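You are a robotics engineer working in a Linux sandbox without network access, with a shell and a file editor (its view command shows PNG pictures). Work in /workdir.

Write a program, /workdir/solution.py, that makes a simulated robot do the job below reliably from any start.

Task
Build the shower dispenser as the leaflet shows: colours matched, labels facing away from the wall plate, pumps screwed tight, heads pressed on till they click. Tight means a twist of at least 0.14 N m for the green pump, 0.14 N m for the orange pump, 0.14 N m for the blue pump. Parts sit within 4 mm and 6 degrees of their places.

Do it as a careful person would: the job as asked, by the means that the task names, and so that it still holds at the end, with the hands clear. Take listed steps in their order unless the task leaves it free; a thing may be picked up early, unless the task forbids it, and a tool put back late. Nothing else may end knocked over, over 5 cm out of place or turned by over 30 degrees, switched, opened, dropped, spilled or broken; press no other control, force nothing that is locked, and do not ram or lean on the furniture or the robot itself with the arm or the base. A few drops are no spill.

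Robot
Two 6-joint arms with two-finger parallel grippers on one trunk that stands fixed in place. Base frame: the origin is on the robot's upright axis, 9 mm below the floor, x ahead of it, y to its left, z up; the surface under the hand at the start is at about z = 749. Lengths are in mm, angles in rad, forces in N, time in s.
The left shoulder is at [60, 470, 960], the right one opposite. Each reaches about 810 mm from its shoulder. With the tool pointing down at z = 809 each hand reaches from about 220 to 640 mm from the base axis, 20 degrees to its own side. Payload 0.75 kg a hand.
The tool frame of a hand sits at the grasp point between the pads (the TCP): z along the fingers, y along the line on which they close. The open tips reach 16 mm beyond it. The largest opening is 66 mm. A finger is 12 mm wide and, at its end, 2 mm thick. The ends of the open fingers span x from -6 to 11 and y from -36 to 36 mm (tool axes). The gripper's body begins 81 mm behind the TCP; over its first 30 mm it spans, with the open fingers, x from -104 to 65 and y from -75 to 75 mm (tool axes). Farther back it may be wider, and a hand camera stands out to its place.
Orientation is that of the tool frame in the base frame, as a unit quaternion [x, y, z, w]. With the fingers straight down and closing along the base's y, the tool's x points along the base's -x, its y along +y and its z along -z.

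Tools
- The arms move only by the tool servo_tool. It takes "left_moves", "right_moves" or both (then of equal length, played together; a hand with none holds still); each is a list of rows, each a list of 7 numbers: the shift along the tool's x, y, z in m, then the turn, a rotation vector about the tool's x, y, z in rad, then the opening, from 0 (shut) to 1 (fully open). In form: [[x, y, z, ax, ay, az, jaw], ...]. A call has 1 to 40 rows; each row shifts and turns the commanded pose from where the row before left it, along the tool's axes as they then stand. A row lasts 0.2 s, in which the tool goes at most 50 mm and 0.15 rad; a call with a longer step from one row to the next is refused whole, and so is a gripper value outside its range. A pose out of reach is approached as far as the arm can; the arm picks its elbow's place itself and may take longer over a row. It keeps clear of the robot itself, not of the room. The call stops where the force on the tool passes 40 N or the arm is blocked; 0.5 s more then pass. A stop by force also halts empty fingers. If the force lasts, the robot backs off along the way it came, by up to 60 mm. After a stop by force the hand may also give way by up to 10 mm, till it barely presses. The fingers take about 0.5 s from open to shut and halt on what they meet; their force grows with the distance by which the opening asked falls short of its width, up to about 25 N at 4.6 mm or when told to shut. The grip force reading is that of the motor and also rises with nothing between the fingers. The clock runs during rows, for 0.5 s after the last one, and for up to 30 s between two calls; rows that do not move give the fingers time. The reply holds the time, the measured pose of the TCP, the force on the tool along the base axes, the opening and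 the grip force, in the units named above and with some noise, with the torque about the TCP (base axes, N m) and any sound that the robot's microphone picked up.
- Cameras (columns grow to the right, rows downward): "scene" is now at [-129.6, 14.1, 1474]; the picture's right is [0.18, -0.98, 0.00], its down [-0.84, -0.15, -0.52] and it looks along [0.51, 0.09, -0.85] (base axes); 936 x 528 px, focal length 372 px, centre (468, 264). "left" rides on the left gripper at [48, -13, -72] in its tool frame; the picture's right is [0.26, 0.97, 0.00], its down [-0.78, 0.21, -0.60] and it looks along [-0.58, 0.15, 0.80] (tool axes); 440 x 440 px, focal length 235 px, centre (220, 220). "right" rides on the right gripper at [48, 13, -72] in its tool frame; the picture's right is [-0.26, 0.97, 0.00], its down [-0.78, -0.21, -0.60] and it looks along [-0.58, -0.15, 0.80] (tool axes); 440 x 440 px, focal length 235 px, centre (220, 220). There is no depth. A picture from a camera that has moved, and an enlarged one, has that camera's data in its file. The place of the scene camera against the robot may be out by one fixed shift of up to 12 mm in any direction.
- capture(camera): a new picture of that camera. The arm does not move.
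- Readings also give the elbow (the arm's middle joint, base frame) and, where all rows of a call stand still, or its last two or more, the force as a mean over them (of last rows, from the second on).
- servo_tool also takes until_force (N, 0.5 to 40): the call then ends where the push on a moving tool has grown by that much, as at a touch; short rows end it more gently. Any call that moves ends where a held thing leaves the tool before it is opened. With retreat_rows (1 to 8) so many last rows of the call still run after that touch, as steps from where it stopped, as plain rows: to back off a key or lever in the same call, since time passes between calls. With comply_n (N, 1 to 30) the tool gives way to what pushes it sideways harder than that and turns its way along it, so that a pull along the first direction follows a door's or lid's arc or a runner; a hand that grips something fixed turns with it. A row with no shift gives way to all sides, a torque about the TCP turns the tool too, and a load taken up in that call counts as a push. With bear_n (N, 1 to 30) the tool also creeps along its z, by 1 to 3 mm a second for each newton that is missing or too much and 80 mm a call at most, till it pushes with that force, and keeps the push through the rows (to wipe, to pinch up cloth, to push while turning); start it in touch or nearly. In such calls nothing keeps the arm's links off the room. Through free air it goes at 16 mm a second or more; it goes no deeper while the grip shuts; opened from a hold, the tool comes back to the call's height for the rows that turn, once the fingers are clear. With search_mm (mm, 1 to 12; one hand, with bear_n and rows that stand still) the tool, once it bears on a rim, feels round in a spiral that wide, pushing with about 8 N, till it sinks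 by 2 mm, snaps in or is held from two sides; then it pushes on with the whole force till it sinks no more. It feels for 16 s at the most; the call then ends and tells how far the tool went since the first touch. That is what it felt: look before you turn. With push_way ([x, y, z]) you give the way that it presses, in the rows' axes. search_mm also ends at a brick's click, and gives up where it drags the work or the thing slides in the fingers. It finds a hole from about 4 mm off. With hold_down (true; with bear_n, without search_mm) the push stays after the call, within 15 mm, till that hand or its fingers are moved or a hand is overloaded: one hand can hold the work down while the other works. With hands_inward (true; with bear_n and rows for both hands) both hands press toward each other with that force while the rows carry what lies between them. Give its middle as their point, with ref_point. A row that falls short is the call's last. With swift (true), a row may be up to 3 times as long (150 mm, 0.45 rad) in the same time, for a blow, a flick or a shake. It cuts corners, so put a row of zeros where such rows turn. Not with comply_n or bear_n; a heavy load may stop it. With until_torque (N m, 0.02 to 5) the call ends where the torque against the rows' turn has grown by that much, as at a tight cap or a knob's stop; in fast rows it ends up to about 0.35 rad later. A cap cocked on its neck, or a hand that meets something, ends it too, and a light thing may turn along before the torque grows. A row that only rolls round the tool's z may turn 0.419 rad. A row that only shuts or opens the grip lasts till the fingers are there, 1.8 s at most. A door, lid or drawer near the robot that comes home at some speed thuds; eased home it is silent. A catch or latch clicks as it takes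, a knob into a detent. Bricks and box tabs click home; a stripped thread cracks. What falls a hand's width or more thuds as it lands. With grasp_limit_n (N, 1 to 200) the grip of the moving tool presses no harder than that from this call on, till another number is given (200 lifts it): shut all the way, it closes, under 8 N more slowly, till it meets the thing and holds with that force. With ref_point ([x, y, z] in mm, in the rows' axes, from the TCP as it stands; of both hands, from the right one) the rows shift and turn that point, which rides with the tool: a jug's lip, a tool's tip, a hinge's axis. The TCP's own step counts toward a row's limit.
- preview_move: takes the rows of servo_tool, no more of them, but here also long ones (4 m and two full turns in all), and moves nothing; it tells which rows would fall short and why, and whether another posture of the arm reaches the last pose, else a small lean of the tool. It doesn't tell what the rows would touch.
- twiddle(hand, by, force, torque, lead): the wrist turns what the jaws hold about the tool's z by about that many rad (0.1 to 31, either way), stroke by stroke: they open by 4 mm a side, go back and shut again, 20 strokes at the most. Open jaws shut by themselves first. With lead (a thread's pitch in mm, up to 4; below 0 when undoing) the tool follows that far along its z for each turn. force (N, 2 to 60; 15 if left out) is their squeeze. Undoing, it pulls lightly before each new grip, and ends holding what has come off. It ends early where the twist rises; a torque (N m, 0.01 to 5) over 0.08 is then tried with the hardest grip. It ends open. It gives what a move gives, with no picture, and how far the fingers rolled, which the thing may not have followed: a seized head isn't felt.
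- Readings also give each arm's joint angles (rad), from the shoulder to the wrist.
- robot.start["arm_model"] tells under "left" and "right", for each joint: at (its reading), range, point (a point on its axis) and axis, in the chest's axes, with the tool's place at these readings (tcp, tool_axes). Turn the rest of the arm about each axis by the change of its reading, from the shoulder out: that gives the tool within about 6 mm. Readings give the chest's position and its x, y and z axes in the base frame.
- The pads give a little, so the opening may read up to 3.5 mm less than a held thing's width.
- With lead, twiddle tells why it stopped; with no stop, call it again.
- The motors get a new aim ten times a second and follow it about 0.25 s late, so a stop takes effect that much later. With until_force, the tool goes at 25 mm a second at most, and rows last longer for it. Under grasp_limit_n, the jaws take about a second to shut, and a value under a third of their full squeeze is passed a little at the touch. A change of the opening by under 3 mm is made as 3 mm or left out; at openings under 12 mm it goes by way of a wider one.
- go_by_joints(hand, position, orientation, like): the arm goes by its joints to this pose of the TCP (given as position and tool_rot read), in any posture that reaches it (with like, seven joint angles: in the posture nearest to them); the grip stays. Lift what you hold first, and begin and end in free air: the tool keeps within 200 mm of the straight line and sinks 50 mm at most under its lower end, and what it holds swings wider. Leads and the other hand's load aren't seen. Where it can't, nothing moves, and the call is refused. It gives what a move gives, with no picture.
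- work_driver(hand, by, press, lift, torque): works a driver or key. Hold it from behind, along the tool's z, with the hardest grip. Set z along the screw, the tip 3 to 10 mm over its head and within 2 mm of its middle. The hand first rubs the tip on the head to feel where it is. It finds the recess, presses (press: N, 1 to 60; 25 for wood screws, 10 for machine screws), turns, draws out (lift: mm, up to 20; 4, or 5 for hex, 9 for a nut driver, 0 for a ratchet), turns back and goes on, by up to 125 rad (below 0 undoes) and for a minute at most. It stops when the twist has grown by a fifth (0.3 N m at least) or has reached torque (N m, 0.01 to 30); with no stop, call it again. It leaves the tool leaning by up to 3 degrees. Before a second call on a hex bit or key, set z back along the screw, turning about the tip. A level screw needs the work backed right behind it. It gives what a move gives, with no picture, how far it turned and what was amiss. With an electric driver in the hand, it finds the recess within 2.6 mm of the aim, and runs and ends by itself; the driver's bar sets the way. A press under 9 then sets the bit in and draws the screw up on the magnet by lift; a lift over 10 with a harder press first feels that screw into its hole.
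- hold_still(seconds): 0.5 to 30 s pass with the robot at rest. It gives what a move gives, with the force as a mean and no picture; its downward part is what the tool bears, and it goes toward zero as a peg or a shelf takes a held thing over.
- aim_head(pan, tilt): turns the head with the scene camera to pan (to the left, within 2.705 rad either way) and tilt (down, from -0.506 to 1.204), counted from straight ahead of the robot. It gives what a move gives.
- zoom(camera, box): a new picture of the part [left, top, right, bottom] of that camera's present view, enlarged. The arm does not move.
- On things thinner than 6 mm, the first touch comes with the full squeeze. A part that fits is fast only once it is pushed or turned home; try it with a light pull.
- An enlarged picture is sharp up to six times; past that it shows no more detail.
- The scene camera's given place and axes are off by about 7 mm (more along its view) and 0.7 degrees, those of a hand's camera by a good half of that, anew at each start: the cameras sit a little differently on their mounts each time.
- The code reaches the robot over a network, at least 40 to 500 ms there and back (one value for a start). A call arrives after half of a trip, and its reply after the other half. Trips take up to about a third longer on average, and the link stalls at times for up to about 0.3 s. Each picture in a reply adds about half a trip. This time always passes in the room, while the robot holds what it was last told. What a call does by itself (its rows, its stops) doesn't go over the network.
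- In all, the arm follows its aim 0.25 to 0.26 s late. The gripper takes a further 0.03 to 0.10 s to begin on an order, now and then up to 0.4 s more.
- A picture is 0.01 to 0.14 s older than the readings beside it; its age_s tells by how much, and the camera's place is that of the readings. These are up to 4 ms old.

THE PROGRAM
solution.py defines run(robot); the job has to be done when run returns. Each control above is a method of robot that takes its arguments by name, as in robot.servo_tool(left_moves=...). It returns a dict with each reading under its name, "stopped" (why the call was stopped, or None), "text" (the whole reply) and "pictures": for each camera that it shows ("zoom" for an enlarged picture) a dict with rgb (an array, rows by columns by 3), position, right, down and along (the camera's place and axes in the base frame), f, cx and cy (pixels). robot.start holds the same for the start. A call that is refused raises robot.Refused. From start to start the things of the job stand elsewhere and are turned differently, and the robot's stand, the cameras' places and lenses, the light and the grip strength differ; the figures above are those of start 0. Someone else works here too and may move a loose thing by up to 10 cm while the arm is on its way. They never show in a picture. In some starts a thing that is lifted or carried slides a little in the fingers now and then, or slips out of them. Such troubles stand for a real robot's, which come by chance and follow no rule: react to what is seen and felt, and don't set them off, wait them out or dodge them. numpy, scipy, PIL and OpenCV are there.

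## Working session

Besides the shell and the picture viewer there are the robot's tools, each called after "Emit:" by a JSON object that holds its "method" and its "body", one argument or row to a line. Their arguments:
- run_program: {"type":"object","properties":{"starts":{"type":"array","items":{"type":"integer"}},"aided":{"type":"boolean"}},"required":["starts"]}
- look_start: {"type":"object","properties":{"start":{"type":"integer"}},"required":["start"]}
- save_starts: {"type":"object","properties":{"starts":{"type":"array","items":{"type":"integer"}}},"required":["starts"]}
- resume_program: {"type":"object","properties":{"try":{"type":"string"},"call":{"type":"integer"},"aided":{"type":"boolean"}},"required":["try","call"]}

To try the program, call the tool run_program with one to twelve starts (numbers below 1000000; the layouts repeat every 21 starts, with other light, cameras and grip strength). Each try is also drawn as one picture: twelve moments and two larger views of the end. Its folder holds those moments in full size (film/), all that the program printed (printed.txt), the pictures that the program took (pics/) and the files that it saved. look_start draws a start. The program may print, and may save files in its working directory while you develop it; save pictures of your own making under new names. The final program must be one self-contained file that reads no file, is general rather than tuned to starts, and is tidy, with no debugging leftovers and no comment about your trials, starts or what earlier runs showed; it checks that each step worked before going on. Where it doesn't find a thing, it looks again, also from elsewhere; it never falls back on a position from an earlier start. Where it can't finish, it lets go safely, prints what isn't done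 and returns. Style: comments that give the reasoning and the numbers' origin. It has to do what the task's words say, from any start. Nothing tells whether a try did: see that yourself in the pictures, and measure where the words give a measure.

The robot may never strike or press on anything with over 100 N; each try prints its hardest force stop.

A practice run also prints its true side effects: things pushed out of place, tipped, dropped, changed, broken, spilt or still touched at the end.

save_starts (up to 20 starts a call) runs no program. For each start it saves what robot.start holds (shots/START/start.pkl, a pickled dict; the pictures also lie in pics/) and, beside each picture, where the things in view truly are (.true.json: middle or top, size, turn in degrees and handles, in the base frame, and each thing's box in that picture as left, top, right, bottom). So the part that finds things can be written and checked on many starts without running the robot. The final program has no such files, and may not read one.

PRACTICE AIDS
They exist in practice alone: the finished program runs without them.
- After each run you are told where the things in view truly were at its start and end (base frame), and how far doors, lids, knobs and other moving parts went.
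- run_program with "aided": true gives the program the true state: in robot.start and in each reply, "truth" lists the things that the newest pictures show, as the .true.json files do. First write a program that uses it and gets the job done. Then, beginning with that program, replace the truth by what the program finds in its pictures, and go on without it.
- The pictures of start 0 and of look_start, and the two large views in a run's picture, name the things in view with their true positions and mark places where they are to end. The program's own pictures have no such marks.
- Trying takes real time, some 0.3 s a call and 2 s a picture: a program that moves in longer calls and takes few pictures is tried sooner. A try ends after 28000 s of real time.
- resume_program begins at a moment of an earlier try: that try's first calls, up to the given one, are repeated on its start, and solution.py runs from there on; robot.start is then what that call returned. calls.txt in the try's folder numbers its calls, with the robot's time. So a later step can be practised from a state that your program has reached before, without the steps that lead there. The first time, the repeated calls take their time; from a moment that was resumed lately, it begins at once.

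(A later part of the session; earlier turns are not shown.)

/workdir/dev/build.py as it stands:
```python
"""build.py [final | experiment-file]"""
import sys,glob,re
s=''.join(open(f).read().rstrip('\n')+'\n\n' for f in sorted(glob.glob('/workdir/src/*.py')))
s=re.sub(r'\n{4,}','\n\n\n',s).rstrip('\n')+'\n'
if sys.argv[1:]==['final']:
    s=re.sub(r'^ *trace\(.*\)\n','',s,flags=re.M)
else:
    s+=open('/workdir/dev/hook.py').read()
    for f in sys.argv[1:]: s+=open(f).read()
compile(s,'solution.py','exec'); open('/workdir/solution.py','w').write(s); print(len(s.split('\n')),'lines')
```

Emit:
{"method": "resume_program", "body": {
  "try": "081_start153",
  "call": 317
}}

```text
start 153: the program ran to its end; ended at 623 s after 96 calls; force stops 0; side effects: none; picture: runs/082_start153/film.png
truly, at the start (base frame, mm): dispenser bracket middle [432.0, -138.0, 784.0], turned 84.0 degrees; shampoo bottle middle [619.0, 394.0, 822.0], turned 81.0 degrees; green collar middle [396.0, 253.0, 754.0], turned -141.0 degrees; conditioner bottle middle [300.0, 318.0, 822.0], turned -113.0 degrees; orange collar middle [571.0, 150.0, 754.0], turned 139.0 degrees; body wash bottle middle [539.0, 53.0, 822.0], turned 176.0 degrees; blue collar middle [527.0, -74.0, 754.0], turned 174.0 degrees; neck plate middle [292.0, 74.0, 757.0], turned 85.0 degrees; green pump middle [344.0, -174.0, 761.0], turned 137.0 degrees; green pump head middle [385.0, -324.0, 758.0], turned 13.0 degrees; orange pump middle [459.0, -463.0, 761.0], turned -47.0 degrees; orange pump head middle [407.0, -461.0, 758.0], turned 91.0 degrees; blue pump middle [633.0, -337.0, 762.0], turned 157.0 degrees; blue pump head middle [383.0, 68.0, 758.0], turned 95.0 degrees
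truly, at the end (base frame, mm): dispenser bracket middle [313.0, -122.0, 784.0], turned 91.0 degrees; shampoo bottle middle [315.0, -196.0, 826.0], turned 91.0 degrees; green collar middle [315.0, -196.0, 877.0], turned 48.0 degrees; conditioner bottle middle [316.0, -121.0, 826.0], turned 90.0 degrees; orange collar middle [571.0, 150.0, 754.0], turned 139.0 degrees; body wash bottle middle [314.0, -46.0, 826.0], turned 91.0 degrees; blue collar middle [527.0, -74.0, 754.0], turned 174.0 degrees; neck plate middle [315.0, -121.0, 864.0], turned -90.0 degrees; green pump middle [324.0, -356.0, 761.0], turned -173.0 degrees; green pump head middle [385.0, -324.0, 758.0], turned 13.0 degrees; orange pump middle [459.0, -463.0, 761.0], turned -47.0 degrees; orange pump head middle [407.0, -461.0, 758.0], turned 91.0 degrees; blue pump middle [633.0, -337.0, 762.0], turned 157.0 degrees; blue pump head middle [383.0, 68.0, 758.0], turned 95.0 degrees
Trying to put the green collar on: the fingers missed the green collar
```

```bash
cd /workdir && grep -v " mv " runs/082_start153/trace.txt | sed -E 's/ (gbo|obo|bbo|br|pl|.pu|.he|oco|bco):[0-9.!]+//g' | cut -c1-170 | head -50
```

```text
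317     0  plan green collar right w 37 at [ 324.3 -203.6  903.9] tilt 10 q [ 0.7  0.2  1.9  0.2  1.1 -1.7] cost 0.3
319   499   look r gco:0.56 gco:0.59
319   499  plan green collar right w 37 at [ 324.6 -202.9  904.7] tilt 10 q [ 0.7  0.2  1.9  0.1  1.1 -1.7] cost 0.1
322   503   look r gco:0.63
325   507  gripped green collar 37.4 of 37 force 32.8
327   509   look r gco:0.61 gco:0.85 in hand [-3.6 -1.6  3.6 -9.8 21.6 -3.8]
327   509  bring green collar relay [ 390.  -165.   761.5] -165
329   514   look r gco:0.68 gco:0.70 in hand [ -3.3  -1.6   5.1 -10.1  22.9  -3.9]
335   522   look r gco:0.82
335   522  plan green collar right w 37 at [ 404.5 -161.5  779.6] tilt 30 q [ 0.6  0.9  1.2  0.3  1.5 -2.6] cost 0.8
337   524   look r gco:0.79 gco:0.79
337   524  plan green collar right w 37 at [ 403.7 -161.3  779.5] tilt 30 q [ 0.6  0.9  1.2  0.3  1.5 -2.6] cost 0.7
342   530   look r gco:0.81
345   534  gripped green collar 0.0 of 37 force 17.2
347   538 SETBACK the fingers missed the green collar ['fit_collar', 'fit', 'bring', 'pick', 'grip']
347   538 STAGE setback cpu 4 mem ['179', '139']
355   547   look s
355   547  plan green collar right w 37 at [ 407.7 -160.7  776.9] tilt 30 q [0.6 0.9 1.1 0.3 1.5 0.6] cost 1.0
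357   557   look r gco:0.06 gco:0.04 LOST ['gco']
358   557   look r gco:0.02 gco:0.02 LOST ['gco']
358   557  plan green collar right w 37 at [ 385.4 -160.1  760.4] tilt 30 q [0.6 0.9 1.3 0.3 1.4 0.6] cost 0.7
360   560   look r +gco:0.59 gco:0.64 gco:0.64
360   560  plan green collar right w 37 at [ 387.6 -159.2  761.2] tilt 30 q [0.6 0.9 1.3 0.3 1.4 0.6] cost 0.7
363   563   look r gco:0.61
366   567  gripped green collar 36.7 of 37 force 33.2
368   569   look r gco:0.78 gco:0.78 in hand [-0.1 -0.2  0.9 -0.2  0.1  0.3]
368   569  bring green collar GOAL [ 325.4 -192.9  868.4] 165
370   574   look r gco:1.05 in hand [-0.2 -0.2  1.  -0.2  0.1  0.3]
371   574   look s gco:1.00
374   577   look r gco:0.84 in hand [ 0.1 -0.1  0.8 -0.2 -0.2  0.4]
375   577   look s gco:1.00
376   577   look r gco:0.70 gco:0.69 in hand [ 0.1 -0.1  0.8 -0.1 -0.2  0.4]
380   582   look r gco:0.81 in hand [ 0.2 -0.1  0.8 -0.  -0.7  0.4]
380   582   FEED green collar [-0.3  1.2 -0.1] 1.1 depth -0.1 0 elbow 1.64
382   586   look r gco:0.74 gco:0.78 in hand [ 0.2 -0.1  1.   0.  -1.3  0.4]
382   586   STIR green collar [-0.1  1.1 -1.2] 1.7 depth 0.8 0 elbow 1.65
384   590   look r gco:0.83 in hand [ 0.1 -0.1  1.3  0.1 -1.8  0.5]
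384   590   STIR green collar [-1.1  0.4 -1.4] 2.1 depth 1.0 0 elbow 1.65
387   593   look r gco:0.81 in hand [-0.1 -0.   1.5  0.1 -1.2  0.5]
388   593   look s gco:0.96
389   593   look r gco:0.73 gco:0.71 in hand [-0.4  0.1  1.8  0.8 -0.4  0.9]
394   600   look r gco:0.77 gco:0.81 in hand [-0.3  0.1  1.7  0.8 -0.5  0.9]
394   600   FEED green collar [ 0.3 -0.1 -0.8] 0.5 depth 0.7 0 elbow 1.64
396   604   look r gco:0.92 in hand [-0.3  0.1  1.7  0.8 -0.6  0.9]
396   604   STIR green collar [-1.1 -0.6 -0.9] 0.9 depth 0.7 0 elbow 1.65
398   608   look r gco:0.93 in hand [-0.3  0.1  1.8  0.9 -0.7  0.9]
398   608   STIR green collar [-1.4 -0.7 -1.1] 1.3 depth 0.9 0 elbow 1.65
401   610   look r gco:0.73 gco:0.72 in hand [-0.8  0.1  1.5  0.9  0.   0.9]
402   610   look s gco:0.99
403   610   look r gco:0.70 gco:0.72 in hand [-1.1  0.1  1.5  1.1  1.1  1. ]
```

```bash
cd /workdir && python3 dev/build.py
```

```text
2863 lines
```

Emit:
{"method": "run_program", "body": {
  "starts": [158,159,160,161,162,163,164,165,166,168]
}}

```text
start 158: the program ran to its end; ended at 1409 s after 879 calls; force stops 0; side effects: none; picture: runs/083_start158/film.png
truly, at the start (base frame, mm): dispenser bracket middle [462.0, 2.0, 776.0], turned 166.0 degrees; shampoo bottle middle [575.0, 156.0, 813.0], turned 62.0 degrees; green collar middle [450.0, 404.0, 745.0], turned -26.0 degrees; conditioner bottle middle [620.0, 275.0, 813.0], turned -9.0 degrees; orange collar middle [450.0, 280.0, 745.0], turned -116.0 degrees; body wash bottle middle [397.0, 189.0, 813.0], turned -67.0 degrees; blue collar middle [342.0, 282.0, 745.0], turned -44.0 degrees; neck plate middle [276.0, 30.0, 749.0], turned -96.0 degrees; green pump middle [553.0, -484.0, 752.0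], turned -141.0 degrees; green pump head middle [418.0, -479.0, 750.0], turned 164.0 degrees; orange pump middle [391.0, -222.0, 752.0], turned 139.0 degrees; orange pump head middle [444.0, -230.0, 750.0], turned -86.0 degrees; blue pump middle [358.0, -229.0, 752.0], turned 118.0 degrees; blue pump head middle [566.0, -134.0, 750.0], turned 18.0 degrees
truly, at the end (base frame, mm): dispenser bracket middle [436.0, 402.0, 776.0], turned -16.0 degrees; shampoo bottle middle [363.0, 421.0, 817.0], turned -16.0 degrees; green collar middle [363.0, 421.0, 868.0], turned -100.0 degrees; conditioner bottle middle [436.0, 400.0, 817.0], turned -17.0 degrees; orange collar middle [436.0, 400.0, 868.0], turned -179.0 degrees; body wash bottle middle [507.0, 379.0, 817.0], turned -18.0 degrees; blue collar middle [508.0, 379.0, 868.0], turned -97.0 degrees; neck plate middle [435.0, 400.0, 856.0], turned -16.0 degrees; green pump middle [363.0, 421.0, 838.0], turned 118.0 degrees; green pump head middle [359.0, 410.0, 914.0], turned -17.0 degrees; orange pump middle [436.0, 400.0, 838.0], turned -10.0 degrees; orange pump head middle [433.0, 389.0, 914.0], turned -15.0 degrees; blue pump middle [507.0, 379.0, 838.0], turned -52.0 degrees; blue pump head middle [504.0, 368.0, 914.0], turned -16.0 degrees
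The dispenser is built.

start 159: the program ran to its end; ended at 1236 s after 757 calls; force stops 0; side effects: none; picture: runs/083_start159/film.png
truly, at the start (base frame, mm): dispenser bracket middle [394.0, -108.0, 774.0], turned 67.0 degrees; shampoo bottle middle [391.0, 265.0, 812.0], turned -160.0 degrees; green collar middle [272.0, -9.0, 744.0], turned -71.0 degrees; conditioner bottle middle [517.0, 200.0, 812.0], turned 155.0 degrees; orange collar middle [601.0, 355.0, 744.0], turned -54.0 degrees; body wash bottle middle [431.0, 358.0, 812.0], turned 133.0 degrees; blue collar middle [632.0, 267.0, 744.0], turned 5.0 degrees; neck plate middle [555.0, -110.0, 747.0], turned 82.0 degrees; green pump middle [516.0, -198.0, 758.0], turned 169.0 degrees; green pump head middle [574.0, -412.0, 748.0], turned 117.0 degrees; orange pump middle [316.0, -469.0, 751.0], turned 144.0 degrees; orange pump head middle [284.0, -128.0, 748.0], turned -87.0 degrees; blue pump middle [271.0, -178.0, 751.0], turned -179.0 degrees; blue pump head middle [264.0, -217.0, 747.0], turned 139.0 degrees
truly, at the end (base frame, mm): dispenser bracket middle [378.0, -181.0, 774.0], turned 76.0 degrees; shampoo bottle middle [361.0, -255.0, 816.0], turned 75.0 degrees; green collar middle [361.0, -254.0, 867.0], turned -134.0 degrees; conditioner bottle middle [379.0, -182.0, 816.0], turned 75.0 degrees; orange collar middle [379.0, -181.0, 867.0], turned -43.0 degrees; body wash bottle middle [398.0, -109.0, 816.0], turned 74.0 degrees; blue collar middle [397.0, -109.0, 867.0], turned -73.0 degrees; neck plate middle [379.0, -182.0, 854.0], turned 76.0 degrees; green pump middle [361.0, -255.0, 836.0], turned -110.0 degrees; green pump head middle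 [372.0, -257.0, 912.0], turned 77.0 degrees; orange pump middle [379.0, -182.0, 836.0], turned 150.0 degrees; orange pump head middle [391.0, -184.0, 912.0], turned 79.0 degrees; blue pump middle [398.0, -109.0, 836.0], turned -151.0 degrees; blue pump head middle [409.0, -111.0, 912.0], turned 77.0 degrees
The dispenser is built.

start 160: the program ran to its end; ended at 1563 s after 801 calls; force stops 0; side effects: none; picture: runs/083_start160/film.png
truly, at the start (base frame, mm): dispenser bracket middle [552.0, -339.0, 778.0], turned -96.0 degrees; shampoo bottle middle [597.0, -40.0, 815.0], turned 37.0 degrees; green collar middle [481.0, -92.0, 747.0], turned -70.0 degrees; conditioner bottle middle [371.0, 232.0, 815.0], turned 115.0 degrees; orange collar middle [614.0, 55.0, 747.0], turned -22.0 degrees; body wash bottle middle [699.0, 185.0, 815.0], turned -17.0 degrees; blue collar middle [522.0, 362.0, 747.0], turned 71.0 degrees; neck plate middle [388.0, -39.0, 751.0], turned -95.0 degrees; green pump middle [303.0, -410.0, 754.0], turned -66.0 degrees; green pump head middle [265.0, -400.0, 752.0], turned -152.0 degrees; orange pump middle [383.0, -256.0, 755.0], turned -68.0 degrees; orange pump head middle [651.0, -455.0, 752.0], turned -126.0 degrees; blue pump middle [280.0, -309.0, 754.0], turned 19.0 degrees; blue pump head middle [278.0, -246.0, 752.0], turned 157.0 degrees
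truly, at the end (base frame, mm): dispenser bracket middle [369.0, -136.0, 778.0], turned -76.0 degrees; shampoo bottle middle [349.0, -64.0, 819.0], turned -77.0 degrees; green collar middle [349.0, -64.0, 870.0], turned 144.0 degrees; conditioner bottle middle [367.0, -136.0, 819.0], turned -77.0 degrees; orange collar middle [367.0, -136.0, 870.0], turned -52.0 degrees; body wash bottle middle [385.0, -210.0, 819.0], turned -77.0 degrees; blue collar middle [386.0, -209.0, 870.0], turned -66.0 degrees; neck plate middle [367.0, -136.0, 858.0], turned -76.0 degrees; green pump middle [349.0, -64.0, 840.0], turned 176.0 degrees; green pump head middle [338.0, -67.0, 915.0], turned -78.0 degrees; orange pump middle [367.0, -136.0, 840.0], turned 165.0 degrees; orange pump head middle [356.0, -139.0, 915.0], turned -77.0 degrees; blue pump middle [385.0, -210.0, 840.0], turned 156.0 degrees; blue pump head middle [374.0, -213.0, 915.0], turned -75.0 degrees
The dispenser is built.

start 161: the program ran to its end; ended at 1586 s after 853 calls; force stops 0; side effects: none; picture: runs/083_start161/film.png
truly, at the start (base frame, mm): dispenser bracket middle [549.0, -133.0, 772.0], turned -80.0 degrees; shampoo bottle middle [712.0, 101.0, 810.0], turned -23.0 degrees; green collar middle [534.0, 96.0, 742.0], turned -74.0 degrees; conditioner bottle middle [599.0, 262.0, 810.0], turned -12.0 degrees; orange collar middle [421.0, 27.0, 742.0], turned -21.0 degrees; body wash bottle middle [632.0, -78.0, 810.0], turned -135.0 degrees; blue collar middle [306.0, 160.0, 742.0], turned -61.0 degrees; neck plate middle [396.0, -140.0, 745.0], turned -78.0 degrees; green pump middle [672.0, -182.0, 749.0], turned -83.0 degrees; green pump head middle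 [588.0, -318.0, 746.0], turned -153.0 degrees; orange pump middle [382.0, -196.0, 770.0], turned -144.0 degrees; orange pump head middle [479.0, -391.0, 746.0], turned 14.0 degrees; blue pump middle [479.0, -189.0, 760.0], turned 15.0 degrees; blue pump head middle [436.0, -293.0, 746.0], turned 49.0 degrees
truly, at the end (base frame, mm): dispenser bracket middle [464.0, -450.0, 772.0], turned 88.0 degrees; shampoo bottle middle [462.0, -525.0, 814.0], turned 88.0 degrees; green collar middle [462.0, -524.0, 865.0], turned -21.0 degrees; conditioner bottle middle [466.0, -450.0, 814.0], turned 87.0 degrees; orange collar middle [466.0, -449.0, 865.0], turned -93.0 degrees; body wash bottle middle [468.0, -375.0, 814.0], turned 87.0 degrees; blue collar middle [469.0, -374.0, 865.0], turned -168.0 degrees; neck plate middle [465.0, -449.0, 852.0], turned -93.0 degrees; green pump middle [462.0, -525.0, 834.0], turned -133.0 degrees; green pump head middle [474.0, -526.0, 910.0], turned 88.0 degrees; orange pump middle [466.0, -450.0, 834.0], turned 122.0 degrees; orange pump head middle [477.0, -450.0, 910.0], turned 89.0 degrees; blue pump middle [468.0, -375.0, 834.0], turned 140.0 degrees; blue pump head middle [480.0, -375.0, 910.0], turned 88.0 degrees
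Trying to screw the orange pump tight: the fingers missed the orange pump
The dispenser is built.

start 162: the program ran to its end; ended at 1051 s after 633 calls; force stops 1, the hardest at 46 N; side effects: none; picture: runs/083_start162/film.png
truly, at the start (base frame, mm): dispenser bracket middle [434.0, 12.0, 774.0], turned 85.0 degrees; shampoo bottle middle [328.0, 141.0, 812.0], turned -12.0 degrees; green collar middle [537.0, 124.0, 744.0], turned 76.0 degrees; conditioner bottle middle [468.0, 239.0, 812.0], turned -49.0 degrees; orange collar middle [548.0, -6.0, 744.0], turned 45.0 degrees; body wash bottle middle [364.0, 323.0, 812.0], turned 135.0 degrees; blue collar middle [552.0, 232.0, 744.0], turned -140.0 degrees; neck plate middle [294.0, -30.0, 747.0], turned 66.0 degrees; green pump middle [333.0, -545.0, 751.0], turned 171.0 degrees; green pump head middle [412.0, -282.0, 748.0], turned 14.0 degrees; orange pump middle [409.0, -506.0, 751.0], turned -128.0 degrees; orange pump head middle [598.0, -509.0, 748.0], turned 100.0 degrees; blue pump middle [411.0, -318.0, 751.0], turned -148.0 degrees; blue pump head middle [647.0, -390.0, 748.0], turned 13.0 degrees; dispenser leaflet middle [741.0, -96.0, 872.0], turned -101.0 degrees
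truly, at the end (base frame, mm): dispenser bracket middle [322.0, 186.0, 771.0], turned -62.0 degrees; shampoo bottle middle [356.0, 290.0, 765.0], turned -69.0 degrees; green collar middle [425.0, 386.0, 744.0], turned 174.0 degrees; conditioner bottle middle [364.0, 206.0, 769.0], turned -64.0 degrees; orange collar middle [548.0, -6.0, 744.0], turned 45.0 degrees; body wash bottle middle [402.0, 143.0, 768.0], turned -63.0 degrees; blue collar middle [552.0, 232.0, 744.0], turned -140.0 degrees; neck plate middle [421.0, 236.0, 766.0], turned 108.0 degrees; green pump middle [333.0, -545.0, 751.0], turned 171.0 degrees; green pump head middle [412.0, -282.0, 748.0], turned 14.0 degrees; orange pump middle [409.0, -506.0, 751.0], turned -128.0 degrees; orange pump head middle [575.0, -603.0, 748.0], turned 87.0 degrees; blue pump middle [411.0, -318.0, 751.0], turned -148.0 degrees; blue pump head middle [647.0, -390.0, 748.0], turned 13.0 degrees
Trying to put the green collar on: the green collar does not go down
Trying to put the green collar on: the left arm was stopped: stopped in row 3 (left hand): the force on the tool passed its limit at 46 N (the readings are from after the stop); the commanded pose is now the measured one
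Trying to put the green collar on: the green bottle is not where it was
Trying to put the green collar on: the green bottle is not where it was
Trying to put the green collar on: the green bottle is not where it was
Trying to put the green collar on: the green bottle is not where it was
Trying to put the green collar on: the green bottle is not where it was
Trying to put the green collar on: the green bottle is not where it was
Trying to put the green collar on: the green bottle is not where it was
Not done: put the green collar on, put the orange collar on, put the blue collar on, put the green pump in, put the orange pump in, put the blue pump in, screw the green pump tight, screw the orange pump tight, screw the blue pump tight, press the green head on, press the orange head on, press the blue head on

start 163: the program ran to its end; ended at 1512 s after 892 calls; force stops 0; side effects: none; picture: runs/083_start163/film.png
truly, at the start (base frame, mm): dispenser bracket middle [576.0, -27.0, 781.0], turned -91.0 degrees; shampoo bottle middle [625.0, 304.0, 819.0], turned 147.0 degrees; green collar middle [312.0, 368.0, 751.0], turned -86.0 degrees; conditioner bottle middle [432.0, 460.0, 819.0], turned 134.0 degrees; orange collar middle [555.0, 367.0, 751.0], turned 93.0 degrees; body wash bottle middle [315.0, 505.0, 819.0], turned 156.0 degrees; blue collar middle [312.0, 286.0, 751.0], turned -70.0 degrees; neck plate middle [457.0, 182.0, 754.0], turned -28.0 degrees; green pump middle [675.0, -310.0, 758.0], turned 44.0 degrees; green pump head middle [599.0, -397.0, 755.0], turned -104.0 degrees; orange pump middle [360.0, -90.0, 758.0], turned 129.0 degrees; orange pump head middle [491.0, -91.0, 755.0], turned 0.0 degrees; blue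 pump middle [681.0, -378.0, 758.0], turned -53.0 degrees; blue pump head middle [412.0, -72.0, 755.0], turned 179.0 degrees
truly, at the end (base frame, mm): dispenser bracket middle [458.0, -317.0, 781.0], turned 104.0 degrees; shampoo bottle middle [478.0, -390.0, 823.0], turned 104.0 degrees; green collar middle [477.0, -389.0, 874.0], turned -112.0 degrees; conditioner bottle middle [459.0, -316.0, 823.0], turned 104.0 degrees; orange collar middle [460.0, -316.0, 874.0], turned 8.0 degrees; body wash bottle middle [442.0, -244.0, 823.0], turned 103.0 degrees; blue collar middle [442.0, -243.0, 874.0], turned -42.0 degrees; neck plate middle [460.0, -316.0, 861.0], turned 104.0 degrees; green pump middle [478.0, -390.0, 843.0], turned -88.0 degrees; green pump head middle [489.0, -387.0, 919.0], turned 103.0 degrees; orange pump middle [459.0, -316.0, 843.0], turned 153.0 degrees; orange pump head middle [471.0, -314.0, 919.0], turned 103.0 degrees; blue pump middle [442.0, -244.0, 843.0], turned -82.0 degrees; blue pump head middle [453.0, -241.0, 919.0], turned 104.0 degrees
The dispenser is built.

start 164: the program ran to its end; ended at 1476 s after 845 calls; force stops 0; side effects: none; picture: runs/083_start164/film.png
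truly, at the start (base frame, mm): dispenser bracket middle [463.0, -193.0, 781.0], turned -103.0 degrees; shampoo bottle middle [491.0, 227.0, 818.0], turned 175.0 degrees; green collar middle [359.0, 186.0, 750.0], turned 150.0 degrees; conditioner bottle middle [597.0, 242.0, 818.0], turned 162.0 degrees; orange collar middle [369.0, 99.0, 750.0], turned -19.0 degrees; body wash bottle middle [665.0, 70.0, 818.0], turned 159.0 degrees; blue collar middle [484.0, 115.0, 750.0], turned 87.0 degrees; neck plate middle [377.0, -107.0, 754.0], turned 92.0 degrees; green pump middle [238.0, -395.0, 758.0], turned 174.0 degrees; green pump head middle [509.0, -305.0, 755.0], turned 86.0 degrees; orange pump middle [559.0, -121.0, 758.0], turned 59.0 degrees; orange pump head middle [249.0, -567.0, 755.0], turned 44.0 degrees; blue pump middle [245.0, -253.0, 758.0], turned 172.0 degrees; blue pump head middle [561.0, -336.0, 755.0], turned -3.0 degrees; dispenser leaflet middle [762.0, -262.0, 879.0], turned -103.0 degrees
truly, at the end (base frame, mm): dispenser bracket middle [374.0, -136.0, 781.0], turned -77.0 degrees; shampoo bottle middle [355.0, -62.0, 822.0], turned -77.0 degrees; green collar middle [355.0, -63.0, 873.0], turned -22.0 degrees; conditioner bottle middle [372.0, -135.0, 822.0], turned -77.0 degrees; orange collar middle [372.0, -136.0, 873.0], turned 37.0 degrees; body wash bottle middle [388.0, -210.0, 822.0], turned -77.0 degrees; blue collar middle [388.0, -210.0, 873.0], turned -45.0 degrees; neck plate middle [372.0, -136.0, 861.0], turned -77.0 degrees; green pump middle [355.0, -62.0, 843.0], turned 132.0 degrees; green pump head middle [343.0, -65.0, 919.0], turned -78.0 degrees; orange pump middle [372.0, -135.0, 843.0], turned -107.0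 degrees; orange pump head middle [361.0, -138.0, 919.0], turned -78.0 degrees; blue pump middle [388.0, -210.0, 843.0], turned -179.0 degrees; blue pump head middle [377.0, -212.0, 919.0], turned -77.0 degrees
The dispenser is built.

start 165: the program ran to its end; ended at 1590 s after 829 calls; force stops 0; side effects: none; picture: runs/083_start165/film.png
truly, at the start (base frame, mm): dispenser bracket middle [423.0, -58.0, 773.0], turned -107.0 degrees; shampoo bottle middle [329.0, 83.0, 810.0], turned -73.0 degrees; green collar middle [595.0, -18.0, 742.0], turned -96.0 degrees; conditioner bottle middle [628.0, 296.0, 810.0], turned 107.0 degrees; orange collar middle [591.0, 62.0, 742.0], turned 20.0 degrees; body wash bottle middle [433.0, 145.0, 810.0], turned 163.0 degrees; blue collar middle [526.0, 143.0, 742.0], turned -122.0 degrees; neck plate middle [307.0, -107.0, 746.0], turned -96.0 degrees; green pump middle [458.0, -574.0, 749.0], turned 141.0 degrees; green pump head middle [354.0, -275.0, 747.0], turned 78.0 degrees; orange pump middle [475.0, -119.0, 750.0], turned -131.0 degrees; orange pump head middle [287.0, -273.0, 747.0], turned 95.0 degrees; blue pump middle [499.0, -200.0, 750.0], turned 17.0 degrees; blue pump head middle [481.0, -387.0, 747.0], turned -112.0 degrees
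truly, at the end (base frame, mm): dispenser bracket middle [440.0, 278.0, 773.0], turned -15.0 degrees; shampoo bottle middle [368.0, 295.0, 814.0], turned -16.0 degrees; green collar middle [367.0, 295.0, 865.0], turned 155.0 degrees; conditioner bottle middle [440.0, 275.0, 814.0], turned -15.0 degrees; orange collar middle [439.0, 276.0, 865.0], turned -52.0 degrees; body wash bottle middle [512.0, 255.0, 814.0], turned -17.0 degrees; blue collar middle [512.0, 256.0, 865.0], turned 122.0 degrees; neck plate middle [439.0, 275.0, 853.0], turned -15.0 degrees; green pump middle [368.0, 295.0, 835.0], turned 45.0 degrees; green pump head middle [365.0, 284.0, 910.0], turned -16.0 degrees; orange pump middle [440.0, 275.0, 835.0], turned 58.0 degrees; orange pump head middle [437.0, 264.0, 910.0], turned -17.0 degrees; blue pump middle [512.0, 255.0, 835.0], turned 77.0 degrees; blue pump head middle [509.0, 244.0, 910.0], turned -14.0 degrees
The dispenser is built.

start 166: the program ran to its end; ended at 1613 s after 918 calls; force stops 0; side effects: none; picture: runs/083_start166/film.png
truly, at the start (base frame, mm): dispenser bracket middle [432.0, -99.0, 782.0], turned 69.0 degrees; shampoo bottle middle [647.0, -60.0, 820.0], turned -80.0 degrees; green collar middle [617.0, 122.0, 752.0], turned 127.0 degrees; conditioner bottle middle [525.0, 181.0, 820.0], turned 13.0 degrees; orange collar middle [516.0, 101.0, 752.0], turned 140.0 degrees; body wash bottle middle [610.0, -183.0, 820.0], turned 162.0 degrees; blue collar middle [461.0, 446.0, 752.0], turned -161.0 degrees; neck plate middle [336.0, 113.0, 755.0], turned 75.0 degrees; green pump middle [278.0, -92.0, 759.0], turned 74.0 degrees; green pump head middle [607.0, -290.0,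 756.0], turned -41.0 degrees; orange pump middle [280.0, -200.0, 759.0], turned -121.0 degrees; orange pump head middle [261.0, -370.0, 756.0], turned 17.0 degrees; blue pump middle [379.0, -308.0, 759.0], turned -127.0 degrees; blue pump head middle [507.0, -344.0, 756.0], turned -44.0 degrees
truly, at the end (base frame, mm): dispenser bracket middle [341.0, 126.0, 782.0], turned 76.0 degrees; shampoo bottle middle [326.0, 53.0, 824.0], turned 76.0 degrees; green collar middle [325.0, 53.0, 875.0], turned 52.0 degrees; conditioner bottle middle [343.0, 126.0, 824.0], turned 76.0 degrees; orange collar middle [343.0, 125.0, 875.0], turned 147.0 degrees; body wash bottle middle [361.0, 198.0, 824.0], turned 75.0 degrees; blue collar middle [361.0, 198.0, 875.0], turned 148.0 degrees; neck plate middle [343.0, 125.0, 862.0], turned 76.0 degrees; green pump middle [326.0, 53.0, 844.0], turned -33.0 degrees; green pump head middle [337.0, 50.0, 920.0], turned 75.0 degrees; orange pump middle [343.0, 126.0, 844.0], turned -24.0 degrees; orange pump head middle [354.0, 124.0, 920.0], turned 77.0 degrees; blue pump middle [361.0, 198.0, 844.0], turned 52.0 degrees; blue pump head middle [373.0, 195.0, 920.0], turned 75.0 degrees
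Trying to put the neck plate on: the left arm was stopped: stopped in row 6 (left hand): the held thing left the tool; the commanded pose is now the measured one
Trying to screw the green pump tight: the dispenser has turned along
The dispenser is built.

start 168: the program ran to its end; ended at 1593 s after 818 calls; force stops 0; side effects: none; picture: runs/083_start168/film.png
truly, at the start (base frame, mm): dispenser bracket middle [515.0, -7.0, 769.0], turned -80.0 degrees; shampoo bottle middle [685.0, 141.0, 807.0], turned 9.0 degrees; green collar middle [552.0, 233.0, 739.0], turned -119.0 degrees; conditioner bottle middle [571.0, 320.0, 807.0], turned 148.0 degrees; orange collar middle [598.0, 469.0, 739.0], turned 156.0 degrees; body wash bottle middle [668.0, 48.0, 807.0], turned -71.0 degrees; blue collar middle [670.0, 235.0, 739.0], turned -38.0 degrees; neck plate middle [371.0, 111.0, 742.0], turned -93.0 degrees; green pump middle [314.0, -308.0, 746.0], turned -169.0 degrees; green pump head middle [418.0, -371.0, 743.0], turned -121.0 degrees; orange pump middle [412.0, -75.0, 746.0], turned -8.0 degrees; orange pump head middle [374.0, -294.0, 743.0], turned 128.0 degrees; blue pump middle [526.0, -221.0, 746.0], turned 177.0 degrees; blue pump head middle [354.0, -144.0, 743.0], turned 150.0 degrees
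truly, at the end (base frame, mm): dispenser bracket middle [359.0, 146.0, 769.0], turned -91.0 degrees; shampoo bottle middle [359.0, 221.0, 811.0], turned -92.0 degrees; green collar middle [359.0, 222.0, 862.0], turned 16.0 degrees; conditioner bottle middle [357.0, 146.0, 811.0], turned -92.0 degrees; orange collar middle [357.0, 147.0, 862.0], turned -36.0 degrees; body wash bottle middle [356.0, 71.0, 811.0], turned -91.0 degrees; blue collar middle [356.0, 71.0, 862.0], turned -171.0 degrees; neck plate middle [357.0, 147.0, 849.0], turned 89.0 degrees; green pump middle [359.0, 221.0, 831.0], turned 44.0 degrees; green pump head middle [347.0, 222.0, 907.0], turned -91.0 degrees; orange pump middle [357.0, 146.0, 831.0], turned -170.0 degrees; orange pump head middle [345.0, 146.0, 907.0], turned -91.0 degrees; blue pump middle [356.0, 71.0, 831.0], turned -85.0 degrees; blue pump head middle [345.0, 72.0, 907.0], turned -92.0 degrees
The dispenser is built.
```

```bash
cd /workdir && awk '/STAGE put the neck plate/{f=1} /green bottle is not where/{print; exit} f' runs/083_start162/trace.txt | sed -E 's/ (.pu|.he|oco|bco):[0-9.!]+//g' | cut -c1-170; echo; grep -B16 "SETBACK the fingers missed the orange pump" runs/083_start161/trace.txt | cut -c1-150; echo;  grep -B12 "SETBACK the dispenser has turned" runs/083_start166/trace.txt | cut -c1-150
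```

```text
316   520 STAGE put the neck plate on cpu 81 mem ['378', '183']
316   520  plan green collar left w 37 at [540.  125.8 755.4] tilt 20 q [ 0.6  0.9  1.3  0.1  0.6 -0.3] cost 0.6
317   524     mv l   [526. 139. 830.] miss [-1.2  3.2 -2.1] [-5 -2 10  7  0 -4] F [-3  1  4] op 65.7
318   524   look l gco:0.78 gco:0.78
318   524  plan green collar left w 37 at [539.8 125.7 755.4] tilt 20 q [ 0.6  0.9  1.3  0.1  0.6 -0.3] cost 0.4
319   526     mv l   [532. 130. 790.] miss [ 0.3 -1.7  0.5] [  3   5 -13  -3  12  -1] F [-12   8   5] op 49.6
320   527     mv l   [535. 128. 784.] miss [ 1.9 -1.6  2. ] [  1  -2   0  -2 -12   7] F [-3  2  4] op 49.6
321   528     mv l   [533. 131. 780.] miss [ 0.2  0.6 -1.7] [-1  3  1 -1 -3 -2] F [-10   7   3] op 49.6
322   528   look l gco:0.71
323   530     mv l   [533. 129. 765.] miss [-2.8  1.1 -1.1] [ 0 -2  5  3  9 -7] F [-11   7   5] op 49.6
324   531     mv l T [537. 127. 759.] miss [ 1.1 -0.3 -0. ] [ 0  2 -5 -2  0  4] F [-10   8   4] op 49.6
325   532  gripped green collar 36.6 of 37 force 29.4
326   533     mv l   [535. 127. 792.] miss [-1.1  0.4 -1.9] [ 2  0  7 -4 -7  3] F [ 8 -5 -8] op 36.6
327   533   look l gco:1.04 in hand [-1.4  0.   0.5 -0.3 -0.2 -0.3]
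327   533  bring green collar GOAL [318.1 195.6 859.7] -165
328   538     mv l   [313. 193. 937.] miss [-1.2 -1.2  0.1] [ 1  1  0  6  2 -3] F [1 0 5] op 36.0
329   538   look l obo:0.49 bbo:0.50 br:0.32 br:0.33 pl:0.80 gco:0.41 gco:0.20 gbo:0.54 gbo:0.61 in hand [-1.3 -0.   0.5 -0.2 -0.2 -0.3]
330   538   look s obo:0.79 bbo:0.81 br:0.68 pl:0.84 gbo:0.81 gco:1.02
331   541     mv l   [316. 195. 923.] miss [1.1 0.9 0.6] [-1 -3  0 -5 -2  5] F [ 1 -1  5] op 36.0
332   542     mv l   [282. 174. 928.] miss [ 1.8 -0.4  1. ] [ -4   5 -10   1   9  -2] F [10 -8 -1] op 36.0
333   542   look l obo:0.77 bbo:0.68 br:0.37 br:0.43 pl:0.81 gco:0.43 gco:0.29!26 gbo:0.60 gbo:0.60 in hand [-2.6  0.1  2.8 -0.3 -1.2 -0.3]
334   542   look s obo:0.82 bbo:0.81 br:0.71 pl:0.81 gbo:0.83 gco:0.99!15
335   542   look l gbo:0.58 obo:0.74 pl:0.78 gco:0.42 gco:0.43 in hand [-1.1  0.   0.4  0.  -0.2 -0.4]
336   545     mv l   [315. 194. 916.] miss [-1.1 -0.2 -1.1] [ 2 -2  6  0 -6  2] F [ 1 -2  5] op 36.0
337   546     mv l   [315. 194. 910.] miss [-1.  -0.6 -0.1] [ 3  0  0  1  1 -1] F [ 2 -1  5] op 36.0
338   547     mv l   [315. 195. 909.] miss [-0.9  0.4 -1.4] [ 1  0  6  1 -4 -1] F [ 4 -3  3] op 36.0
339   548     mv l   [315. 195. 909.] miss [-0.9  0.2  0. ] [ 2  0  0 -3  3  4] F [-3  1  1] op 36.0
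340   549     mv l   [316. 195. 909.] miss [0.9 0.6 0. ] [-2  0  0  0 -1  2] F [ 3 -2  3] op 36.0
341   550     mv l T [317. 194. 905.] miss [ 1.3 -1.   5.2] [-2 -7 -8  3  8  2] F [0 0 8] op 35.6
342   550   look l gco:0.52!18 gco:0.28 in hand [-3.8 -0.   2.4 -0.4 11.2 -0.3]
342   550   FEED green collar [ 0.5 -0.7 -0.6] 11.6 depth -1.8 0 elbow 1.75
343   554     mv l T [315. 195. 901.] miss [-0.3 -0.6  0.7] [ 0  0 -1  3  2 -6] F [-2  2  5] op 35.6
344   554   look l gco:0.57 gco:0.31 in hand [-4.1 -0.   3.1 -0.7 12.9 -0.2]
344   554   STIR green collar [-1.9  1.2 -4.5] 13.7 depth 1.6 0 elbow 1.76
345   558     mv l T [315. 194. 900.] miss [-1.3 -1.5 -0.3] [ 2  3 -1  6  2 -4] F [0 0 5] op 35.6
346   558   look l gco:0.58 gco:0.59 in hand [-3.3 -0.2  1.7 -0.7  8.9 -0.2]
346   558   STIR green collar [-1.8 -0.5 -6.8] 9.6 depth 4.8 0 elbow 1.76
347   562     mv l T [315. 192. 898.] miss [ 2.1 -2.2 12.5] [  0 -27 -10   0  11   7] F [ 3 -1 13] op 35.3
347   562   DOWN [ 2.7 -2.4 16.8]
348   564     mv l   [314. 193. 938.] miss [ 0.8 -0.3 -0.2] [ 2 -1  0 -5 -5  1] F [-9  6 -4] op 35.3
348   564 SETBACK the green collar does not go down ['fit_collar', 'fit']
348   564 STAGE setback cpu 85 mem ['378', '184']
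349   565  bring green collar relay [470.  330.  736.4] 105
350   574     mv l   [464. 328. 804.] miss [-0.1 -2.3  1.2] [ 1  1 -8 10 10 -9] F [-10   4   3] op 35.3
351   574   look l gco:0.99 in hand [-3.7 -0.2  1.9 -1.2  9.3  0. ]
352   575     mv l   [464. 332. 775.] miss [-0.1  1.1 -0.6] [-1  1  2 -4 -1  4] F [2 0 5] op 35.3
353   576     mv l   [464. 332. 767.] miss [-0.6  0.4 -0.5] [-2 -2  6  2 -6 -2] F [ 2 -1  4] op 35.3
354   577     mv l T [465. 331. 758.] miss [ 0.8 -0.2  1.3] [-1 -3  0  1 -1 -3] F [-10   5   7] op 35.3
356   581     mv l   [467. 323. 833.] miss [-0.7 -0.6  0.9] [ 1 -2  0  2  3  3] F [ 1  0 -8] op 48.4
357   581   look l gco:0.79 gco:0.79
358   586     mv l   [ 300.  641. 1059.] miss [ 0.2 -0.6 -1.3] [ 2 -3  7  0 -8  0] F [10  6  2] op 48.4
364   586   look s gbo:0.05!13 gbo:0.19 obo:0.62 bbo:0.75 br:0.53 pl:0.14!16 pl:0.39 gco:0.87 LOST ['gbo']
364   586  plan green collar left w 37 at [473.6 328.9 753.6] tilt 0 q [0.3 0.6 1.8 0.  0.8 0.1] cost 0.3
365   594     mv l   [470. 327. 835.] miss [ 1.2 -1.1  3.3] [ 1 -5 -4  2  4 -1] F [-6  2  4] op 66.0
366   594   look l gco:0.82
366   594  plan green collar left w 37 at [473.8 329.1 753.6] tilt 0 q [0.3 0.6 1.8 0.  0.8 0. ] cost 0.1
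367   596     mv l   [468. 330. 787.] miss [-0.8  1.5 -1.6] [-4  2  3  3 -2 -6] F [ 2 -1  5] op 49.9
368   598     mv l   [468. 330. 779.] miss [-1.5  1.3 -1. ] [ 0  2  0 -4  7  2] F [-3  1  4] op 49.9
369   599     mv l   [469. 330. 777.] miss [-0.3  0.6 -1.8] [ 0  7 -5 -2  7  0] F [-10   4   3] op 49.9
370   599   look l gco:0.76
371   600     mv l   [472. 327. 767.] miss [ 2.4 -1.   2.7] [-1 -4 -4  5  0 -7] F [3 0 6] op 49.9
372   601     mv l T [469. 329. 757.] miss [-0.   0.4  0.4] [ -1  -6  10   1 -14   5] F [3 1 5] op 49.9
373   602  gripped green collar 36.6 of 37 force 28.6
374   604     mv l   [469. 329. 789.] miss [-0.1  0.7 -2. ] [ -1   2   6  -1 -11   3] F [ 0  1 -8] op 36.6
375   604   look l gco:0.98 in hand [-0.1  0.1 -0.3 -0.  -0.4 -0.4]
375   604  bring green collar GOAL [318.8 195.  859.8] 30
376   608     mv l   [310. 193. 935.] miss [-1.6 -0.   0.4] [ 2  1 -2  1  9  7] F [-2  2  3] op 36.6
377   608   look l br:0.69 pl:0.19 pl:0.21 gco:0.68 gco:0.69 LOST ['pl'] in hand [ 0.1  0.1 -0.3  0.  -0.7 -0.4]
378   608   look s obo:0.58 bbo:0.73 br:0.53 pl:0.15!16 gbo:0.03 gco:0.02 LOST ['pl', 'gbo', 'gco']
379   611     mv l   [319. 187. 931.] miss [ 7.  -6.2 10.5] [ -1 -11 -22  -2  -9   1] F [ 6 -7 17] op 36.6
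380   612     mv l   [293. 172. 927.] miss [9.2 7.2 2.2] [-27  -3  -4  -8   7   3] F [1 2 6] op 36.3
381   612   look l obo:0.00 br:0.12 pl:0.14 pl:0.12 gco:0.31 gco:0.63 gbo:0.01!28 gbo:0.12!14 LOST ['obo', 'br', 'pl', 'gbo'] in hand [  3.9   0.5   1.8   2.  -21.5  -0.4
382   612   look s obo:0.17 bbo:0.14 br:0.50 pl:0.12 gbo:0.06 gco:0.00 LOST ['obo', 'bbo', 'pl', 'gbo', 'gco']
383   612   look l gbo:0.03!15 gbo:0.15 obo:0.00 obo:0.11 br:0.17!20 br:0.61 pl:0.12 pl:0.07 gco:0.20 gco:0.48 LOST ['gbo', 'obo', 'pl'] in hand [  3.9   0.5   1.8   2.  
384   617     mv l   [305. 182. 915.] miss [-20.4 -17.5   2.2] [56 -8 11 30 -2 -5] F [ 0 -7 23] op 35.3
385   619     mv l   [314. 190. 915.] miss [-10.  -11.6   8.1] [ 27 -12  -6  28  14  -1] F [-8 -6 33] op 35.3
386   620    < servo_tool stopped in row 3 (left hand): the force on the tool passed its limit at 46 N (the readings are from after the stop); the commanded pose is now t
386   620     mv l   [316. 188. 916.] miss [ -8.7 -12.4   9.6] [ 27 -15  -8  28  10  10] F [-4  1  0] op 35.3
387   623     mv l   [311. 194. 940.] miss [2.1 0.5 5.3] [ -5 -10  -6   0   5  -3] F [ 9 -9  0] op 35.3
387   623 SETBACK the left arm was stopped: stopped in row 3 (left hand): the force on the tool passed its limit at 46 N (the readings are from after the stop); the comma
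387   623 STAGE setback cpu 94 mem ['378', '181']
389   629     mv l   [469. 327. 806.] miss [ 0.3 -1.3 -1.8] [  3   3   2  -1 -10  -4] F [-10   3   3] op 35.3
390   631     mv l T [467. 329. 764.] miss [-1.7  0.1  0.8] [-2 -5  7  9 -1  1] F [ 2 -1  5] op 35.3
392   635     mv l   [467. 329. 839.] miss [0.3 0.9 1.1] [-2 -4  2 -1 -2  4] F [ 3 -1 -9] op 48.4
393   639     mv l   [ 300.  641. 1061.] miss [-0.1 -0.8  1.2] [ 2  1 -5  0  8 -2] F [8 5 2] op 48.4
399   639   look s gbo:0.13!44 gbo:0.10 obo:0.18!13 obo:0.53!13 bbo:0.14!15 bbo:0.52 br:0.08!15 br:0.48 pl:0.14 pl:0.26 gco:0.01 gco:0.78!58 gbo:0.10 gbo:0.07 obo:0.52!13
399   639  plan green collar left w 37 at [455.  332.7 753.9] tilt 10 q [0.3 0.7 1.7 0.  1.  0. ] cost 0.3
400   653     mv l   [458. 331. 829.] miss [ 1.2  1.6 -1.9] [-7  7 -4  6  0 -2] F [-9  3  4] op 66.0
401   653   look l gco:0.79 gco:0.79
401   653  plan green collar left w 37 at [455.  332.8 753.9] tilt 10 q [0.3 0.7 1.7 0.  1.  0. ] cost 0.1
402   655     mv l   [454. 332. 790.] miss [0.4 0.9 1.8] [ 0 -3 -2 -6  6  3] F [2 0 5] op 49.9
403   656     mv l   [451. 330. 780.] miss [-1.  -1.3 -0.4] [ 3 -2  5  1 -6 -1] F [2 0 4] op 49.9
404   656   look l gco:0.78
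405   658     mv l   [450. 331. 763.] miss [-1.4 -0.9 -1.4] [ 3  5 -2  0  5  3] F [-4  0  5] op 49.9
406   659     mv l T [452. 333. 757.] miss [1.5 1.2 0.6] [-4 -1  0  0 -3 -5] F [ 2 -2  5] op 49.9
407   660  gripped green collar 36.3 of 37 force 28.6
408   662     mv l   [451. 334. 792.] miss [1.  1.8 0.5] [-4 -3  4 -2 -6 -5] F [ 0  0 -8] op 36.3
409   662   look l gco:0.94 in hand [-1.2  0.1 -0.4  0.1 -0.1  0.2]
409   662  bring green collar GOAL [340.6 182.9 859.9] 165
410   665     mv l   [342. 179. 935.] miss [ 0.4 -0.8  0.3] [-2  5 -8  5  7 -4] F [-7  8  0] op 36.3
411   665   look l obo:0.31 obo:0.32 br:0.53 br:0.53 pl:0.25 pl:0.25 gco:0.83 gbo:0.15 gbo:0.15 LOST ['pl', 'gbo'] in hand [-1.3  0.1 -0.4  0.1 -0.1  0.2]
412   665   look s obo:0.49!15 bbo:0.41 br:0.28 pl:0.26 gbo:0.10!17 gco:0.96 LOST ['pl', 'gbo']
412   665 SETBACK the green bottle is not where it was ['fit_collar', 'fit', 'look_ahead']

560  1056     mv r   [ 468. -452.  928.] miss [0.9 0.  0. ] [ 0  0  0  0 -4 -4] F [2 0 4] op 47.5
561  1057     mv r   [ 468. -451.  913.] miss [ 0.3  0.9 -0.2] [-1 -1  3  7 -5 -3] F [1 1 4] op 47.5
562  1058     mv r   [ 467. -453.  905.] miss [-0.  -0.8 -0.7] [ 0  5 -5 -4  7  0] F [0 0 4] op 47.5
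564  1074     mv r T [ 464. -450.  896.] miss [-2.9  2.6 -5.8] [  5   5  14   3 -10  -3] F [4 1 5] op 32.9
565  1075     mv r T [ 465. -450.  896.] miss [0.3 0.1 0. ] [ 0  0  0  0 -2  4] F [4 0 6] op 32.9
576  1087   LEAVE 3
577  1089     mv r   [ 464. -450.  920.] miss [ 0.   0.1 -1.3] [  0  -2   8   0 -12   7] F [ 3  0 -7] op 47.8
578  1089   look r opu:0.50!17 opu:0.54!17 opu:0.48!15 opu:0.46!14 pl:0.61!13 gpu:0.73 bpu:0.26!43 bpu:0.59!12 opu:0.54!28 opu:0.55!18
578  1089   SCREW orange pump [ -1.4  -0.  144.5] None 0.00
580  1101     mv r   [ 455. -458.  929.] miss [-2.6  0.7  1.3] [ 2 -5  3  0  9  0] F [ 8  0 -3] op 47.8
581  1102     mv r   [ 460. -458.  914.] miss [2.5 0.7 0.6] [ 2  4 -7  0 -1 -5] F [1 1 4] op 47.8
582  1104     mv r   [ 462. -458.  912.] miss [3.7 1.  6.6] [ -1  -8 -12   6   3  -6] F [ 1  0 14] op 47.8
583  1105     mv r   [ 462. -458.  912.] miss [3.4 1.  6.3] [ -1 -13  -5   7  -6  -6] F [ 5  0 24] op 47.8
584  1106     mv r   [ 460. -458.  912.] miss [2.  0.9 6.2] [  2 -13  -5   0   1  14] F [-3  2 27] op 48.3
585  1108     mv r   [ 460. -458.  912.] miss [2.  0.9 6.3] [  2 -13  -5  -1   1  10] F [-4  2 33] op 48.1
588  1112     mv r   [ 456. -454.  936.] miss [ -8.4  -2.2 -18.7] [ -2  29  26  -6   2 -13] F [-8  0 -3] op 25.7
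588  1112 SETBACK the fingers missed the orange pump ['screw_pump']

498   823 STAGE put the blue pump in cpu 119 mem ['356', '356']
499   828     mv l   [329.  44. 962.] miss [ 3.  -0.8 -0.2] [ -2   8 -12  -7   2  -3] F [-8 14 -2] op 49.0
500   828   look l br:0.61 pl:0.67 opu:0.73!21 gco:0.76 oco:0.81 gpu:0.80
501   830     mv l   [325.  43. 935.] miss [-0.6 -1.1  1.4] [ 3  1 -6 -3  5  4] F [2 0 5] op 49.0
502   831     mv l   [326.  45. 920.] miss [0.7 0.9 0.3] [-4  3 -6  5  9 -4] F [ 0 -1  4] op 49.0
503   832     mv l   [326.  44. 911.] miss [ 0.1  0.2 -0.7] [  0  -3   8   0 -10   0] F [ 1 -2  5] op 49.0
505   844     mv l T [326.  45. 908.] miss [-0.   0.8 -0.5] [ 0  2 -1 -2  5 17] F [-3  4  9] op 31.6
506   845     mv l T [326.  45. 908.] miss [ 0.2 -0.3 -0.3] [-1  2 -2  2  0 -1] F [-9 12  3] op 31.6
508   846   LEAVE 0
509   848     mv l   [326.  44. 929.] miss [ 0.6 -1.5 -0.8] [ 0  6 -8  0  1  4] F [ 2 -3 -7] op 47.6
510   848   look l gpu:0.54 pl:0.41 pl:0.41 gpu:0.72 gpu:0.72
514   880     mv l   [328.  46. 964.] miss [-2.   1.9  2.3] [-1 -9  7  5  5  8] F [ 2 -2 -7] op 47.6
514   880 SETBACK the dispenser has turned along ['screw_pump']
```

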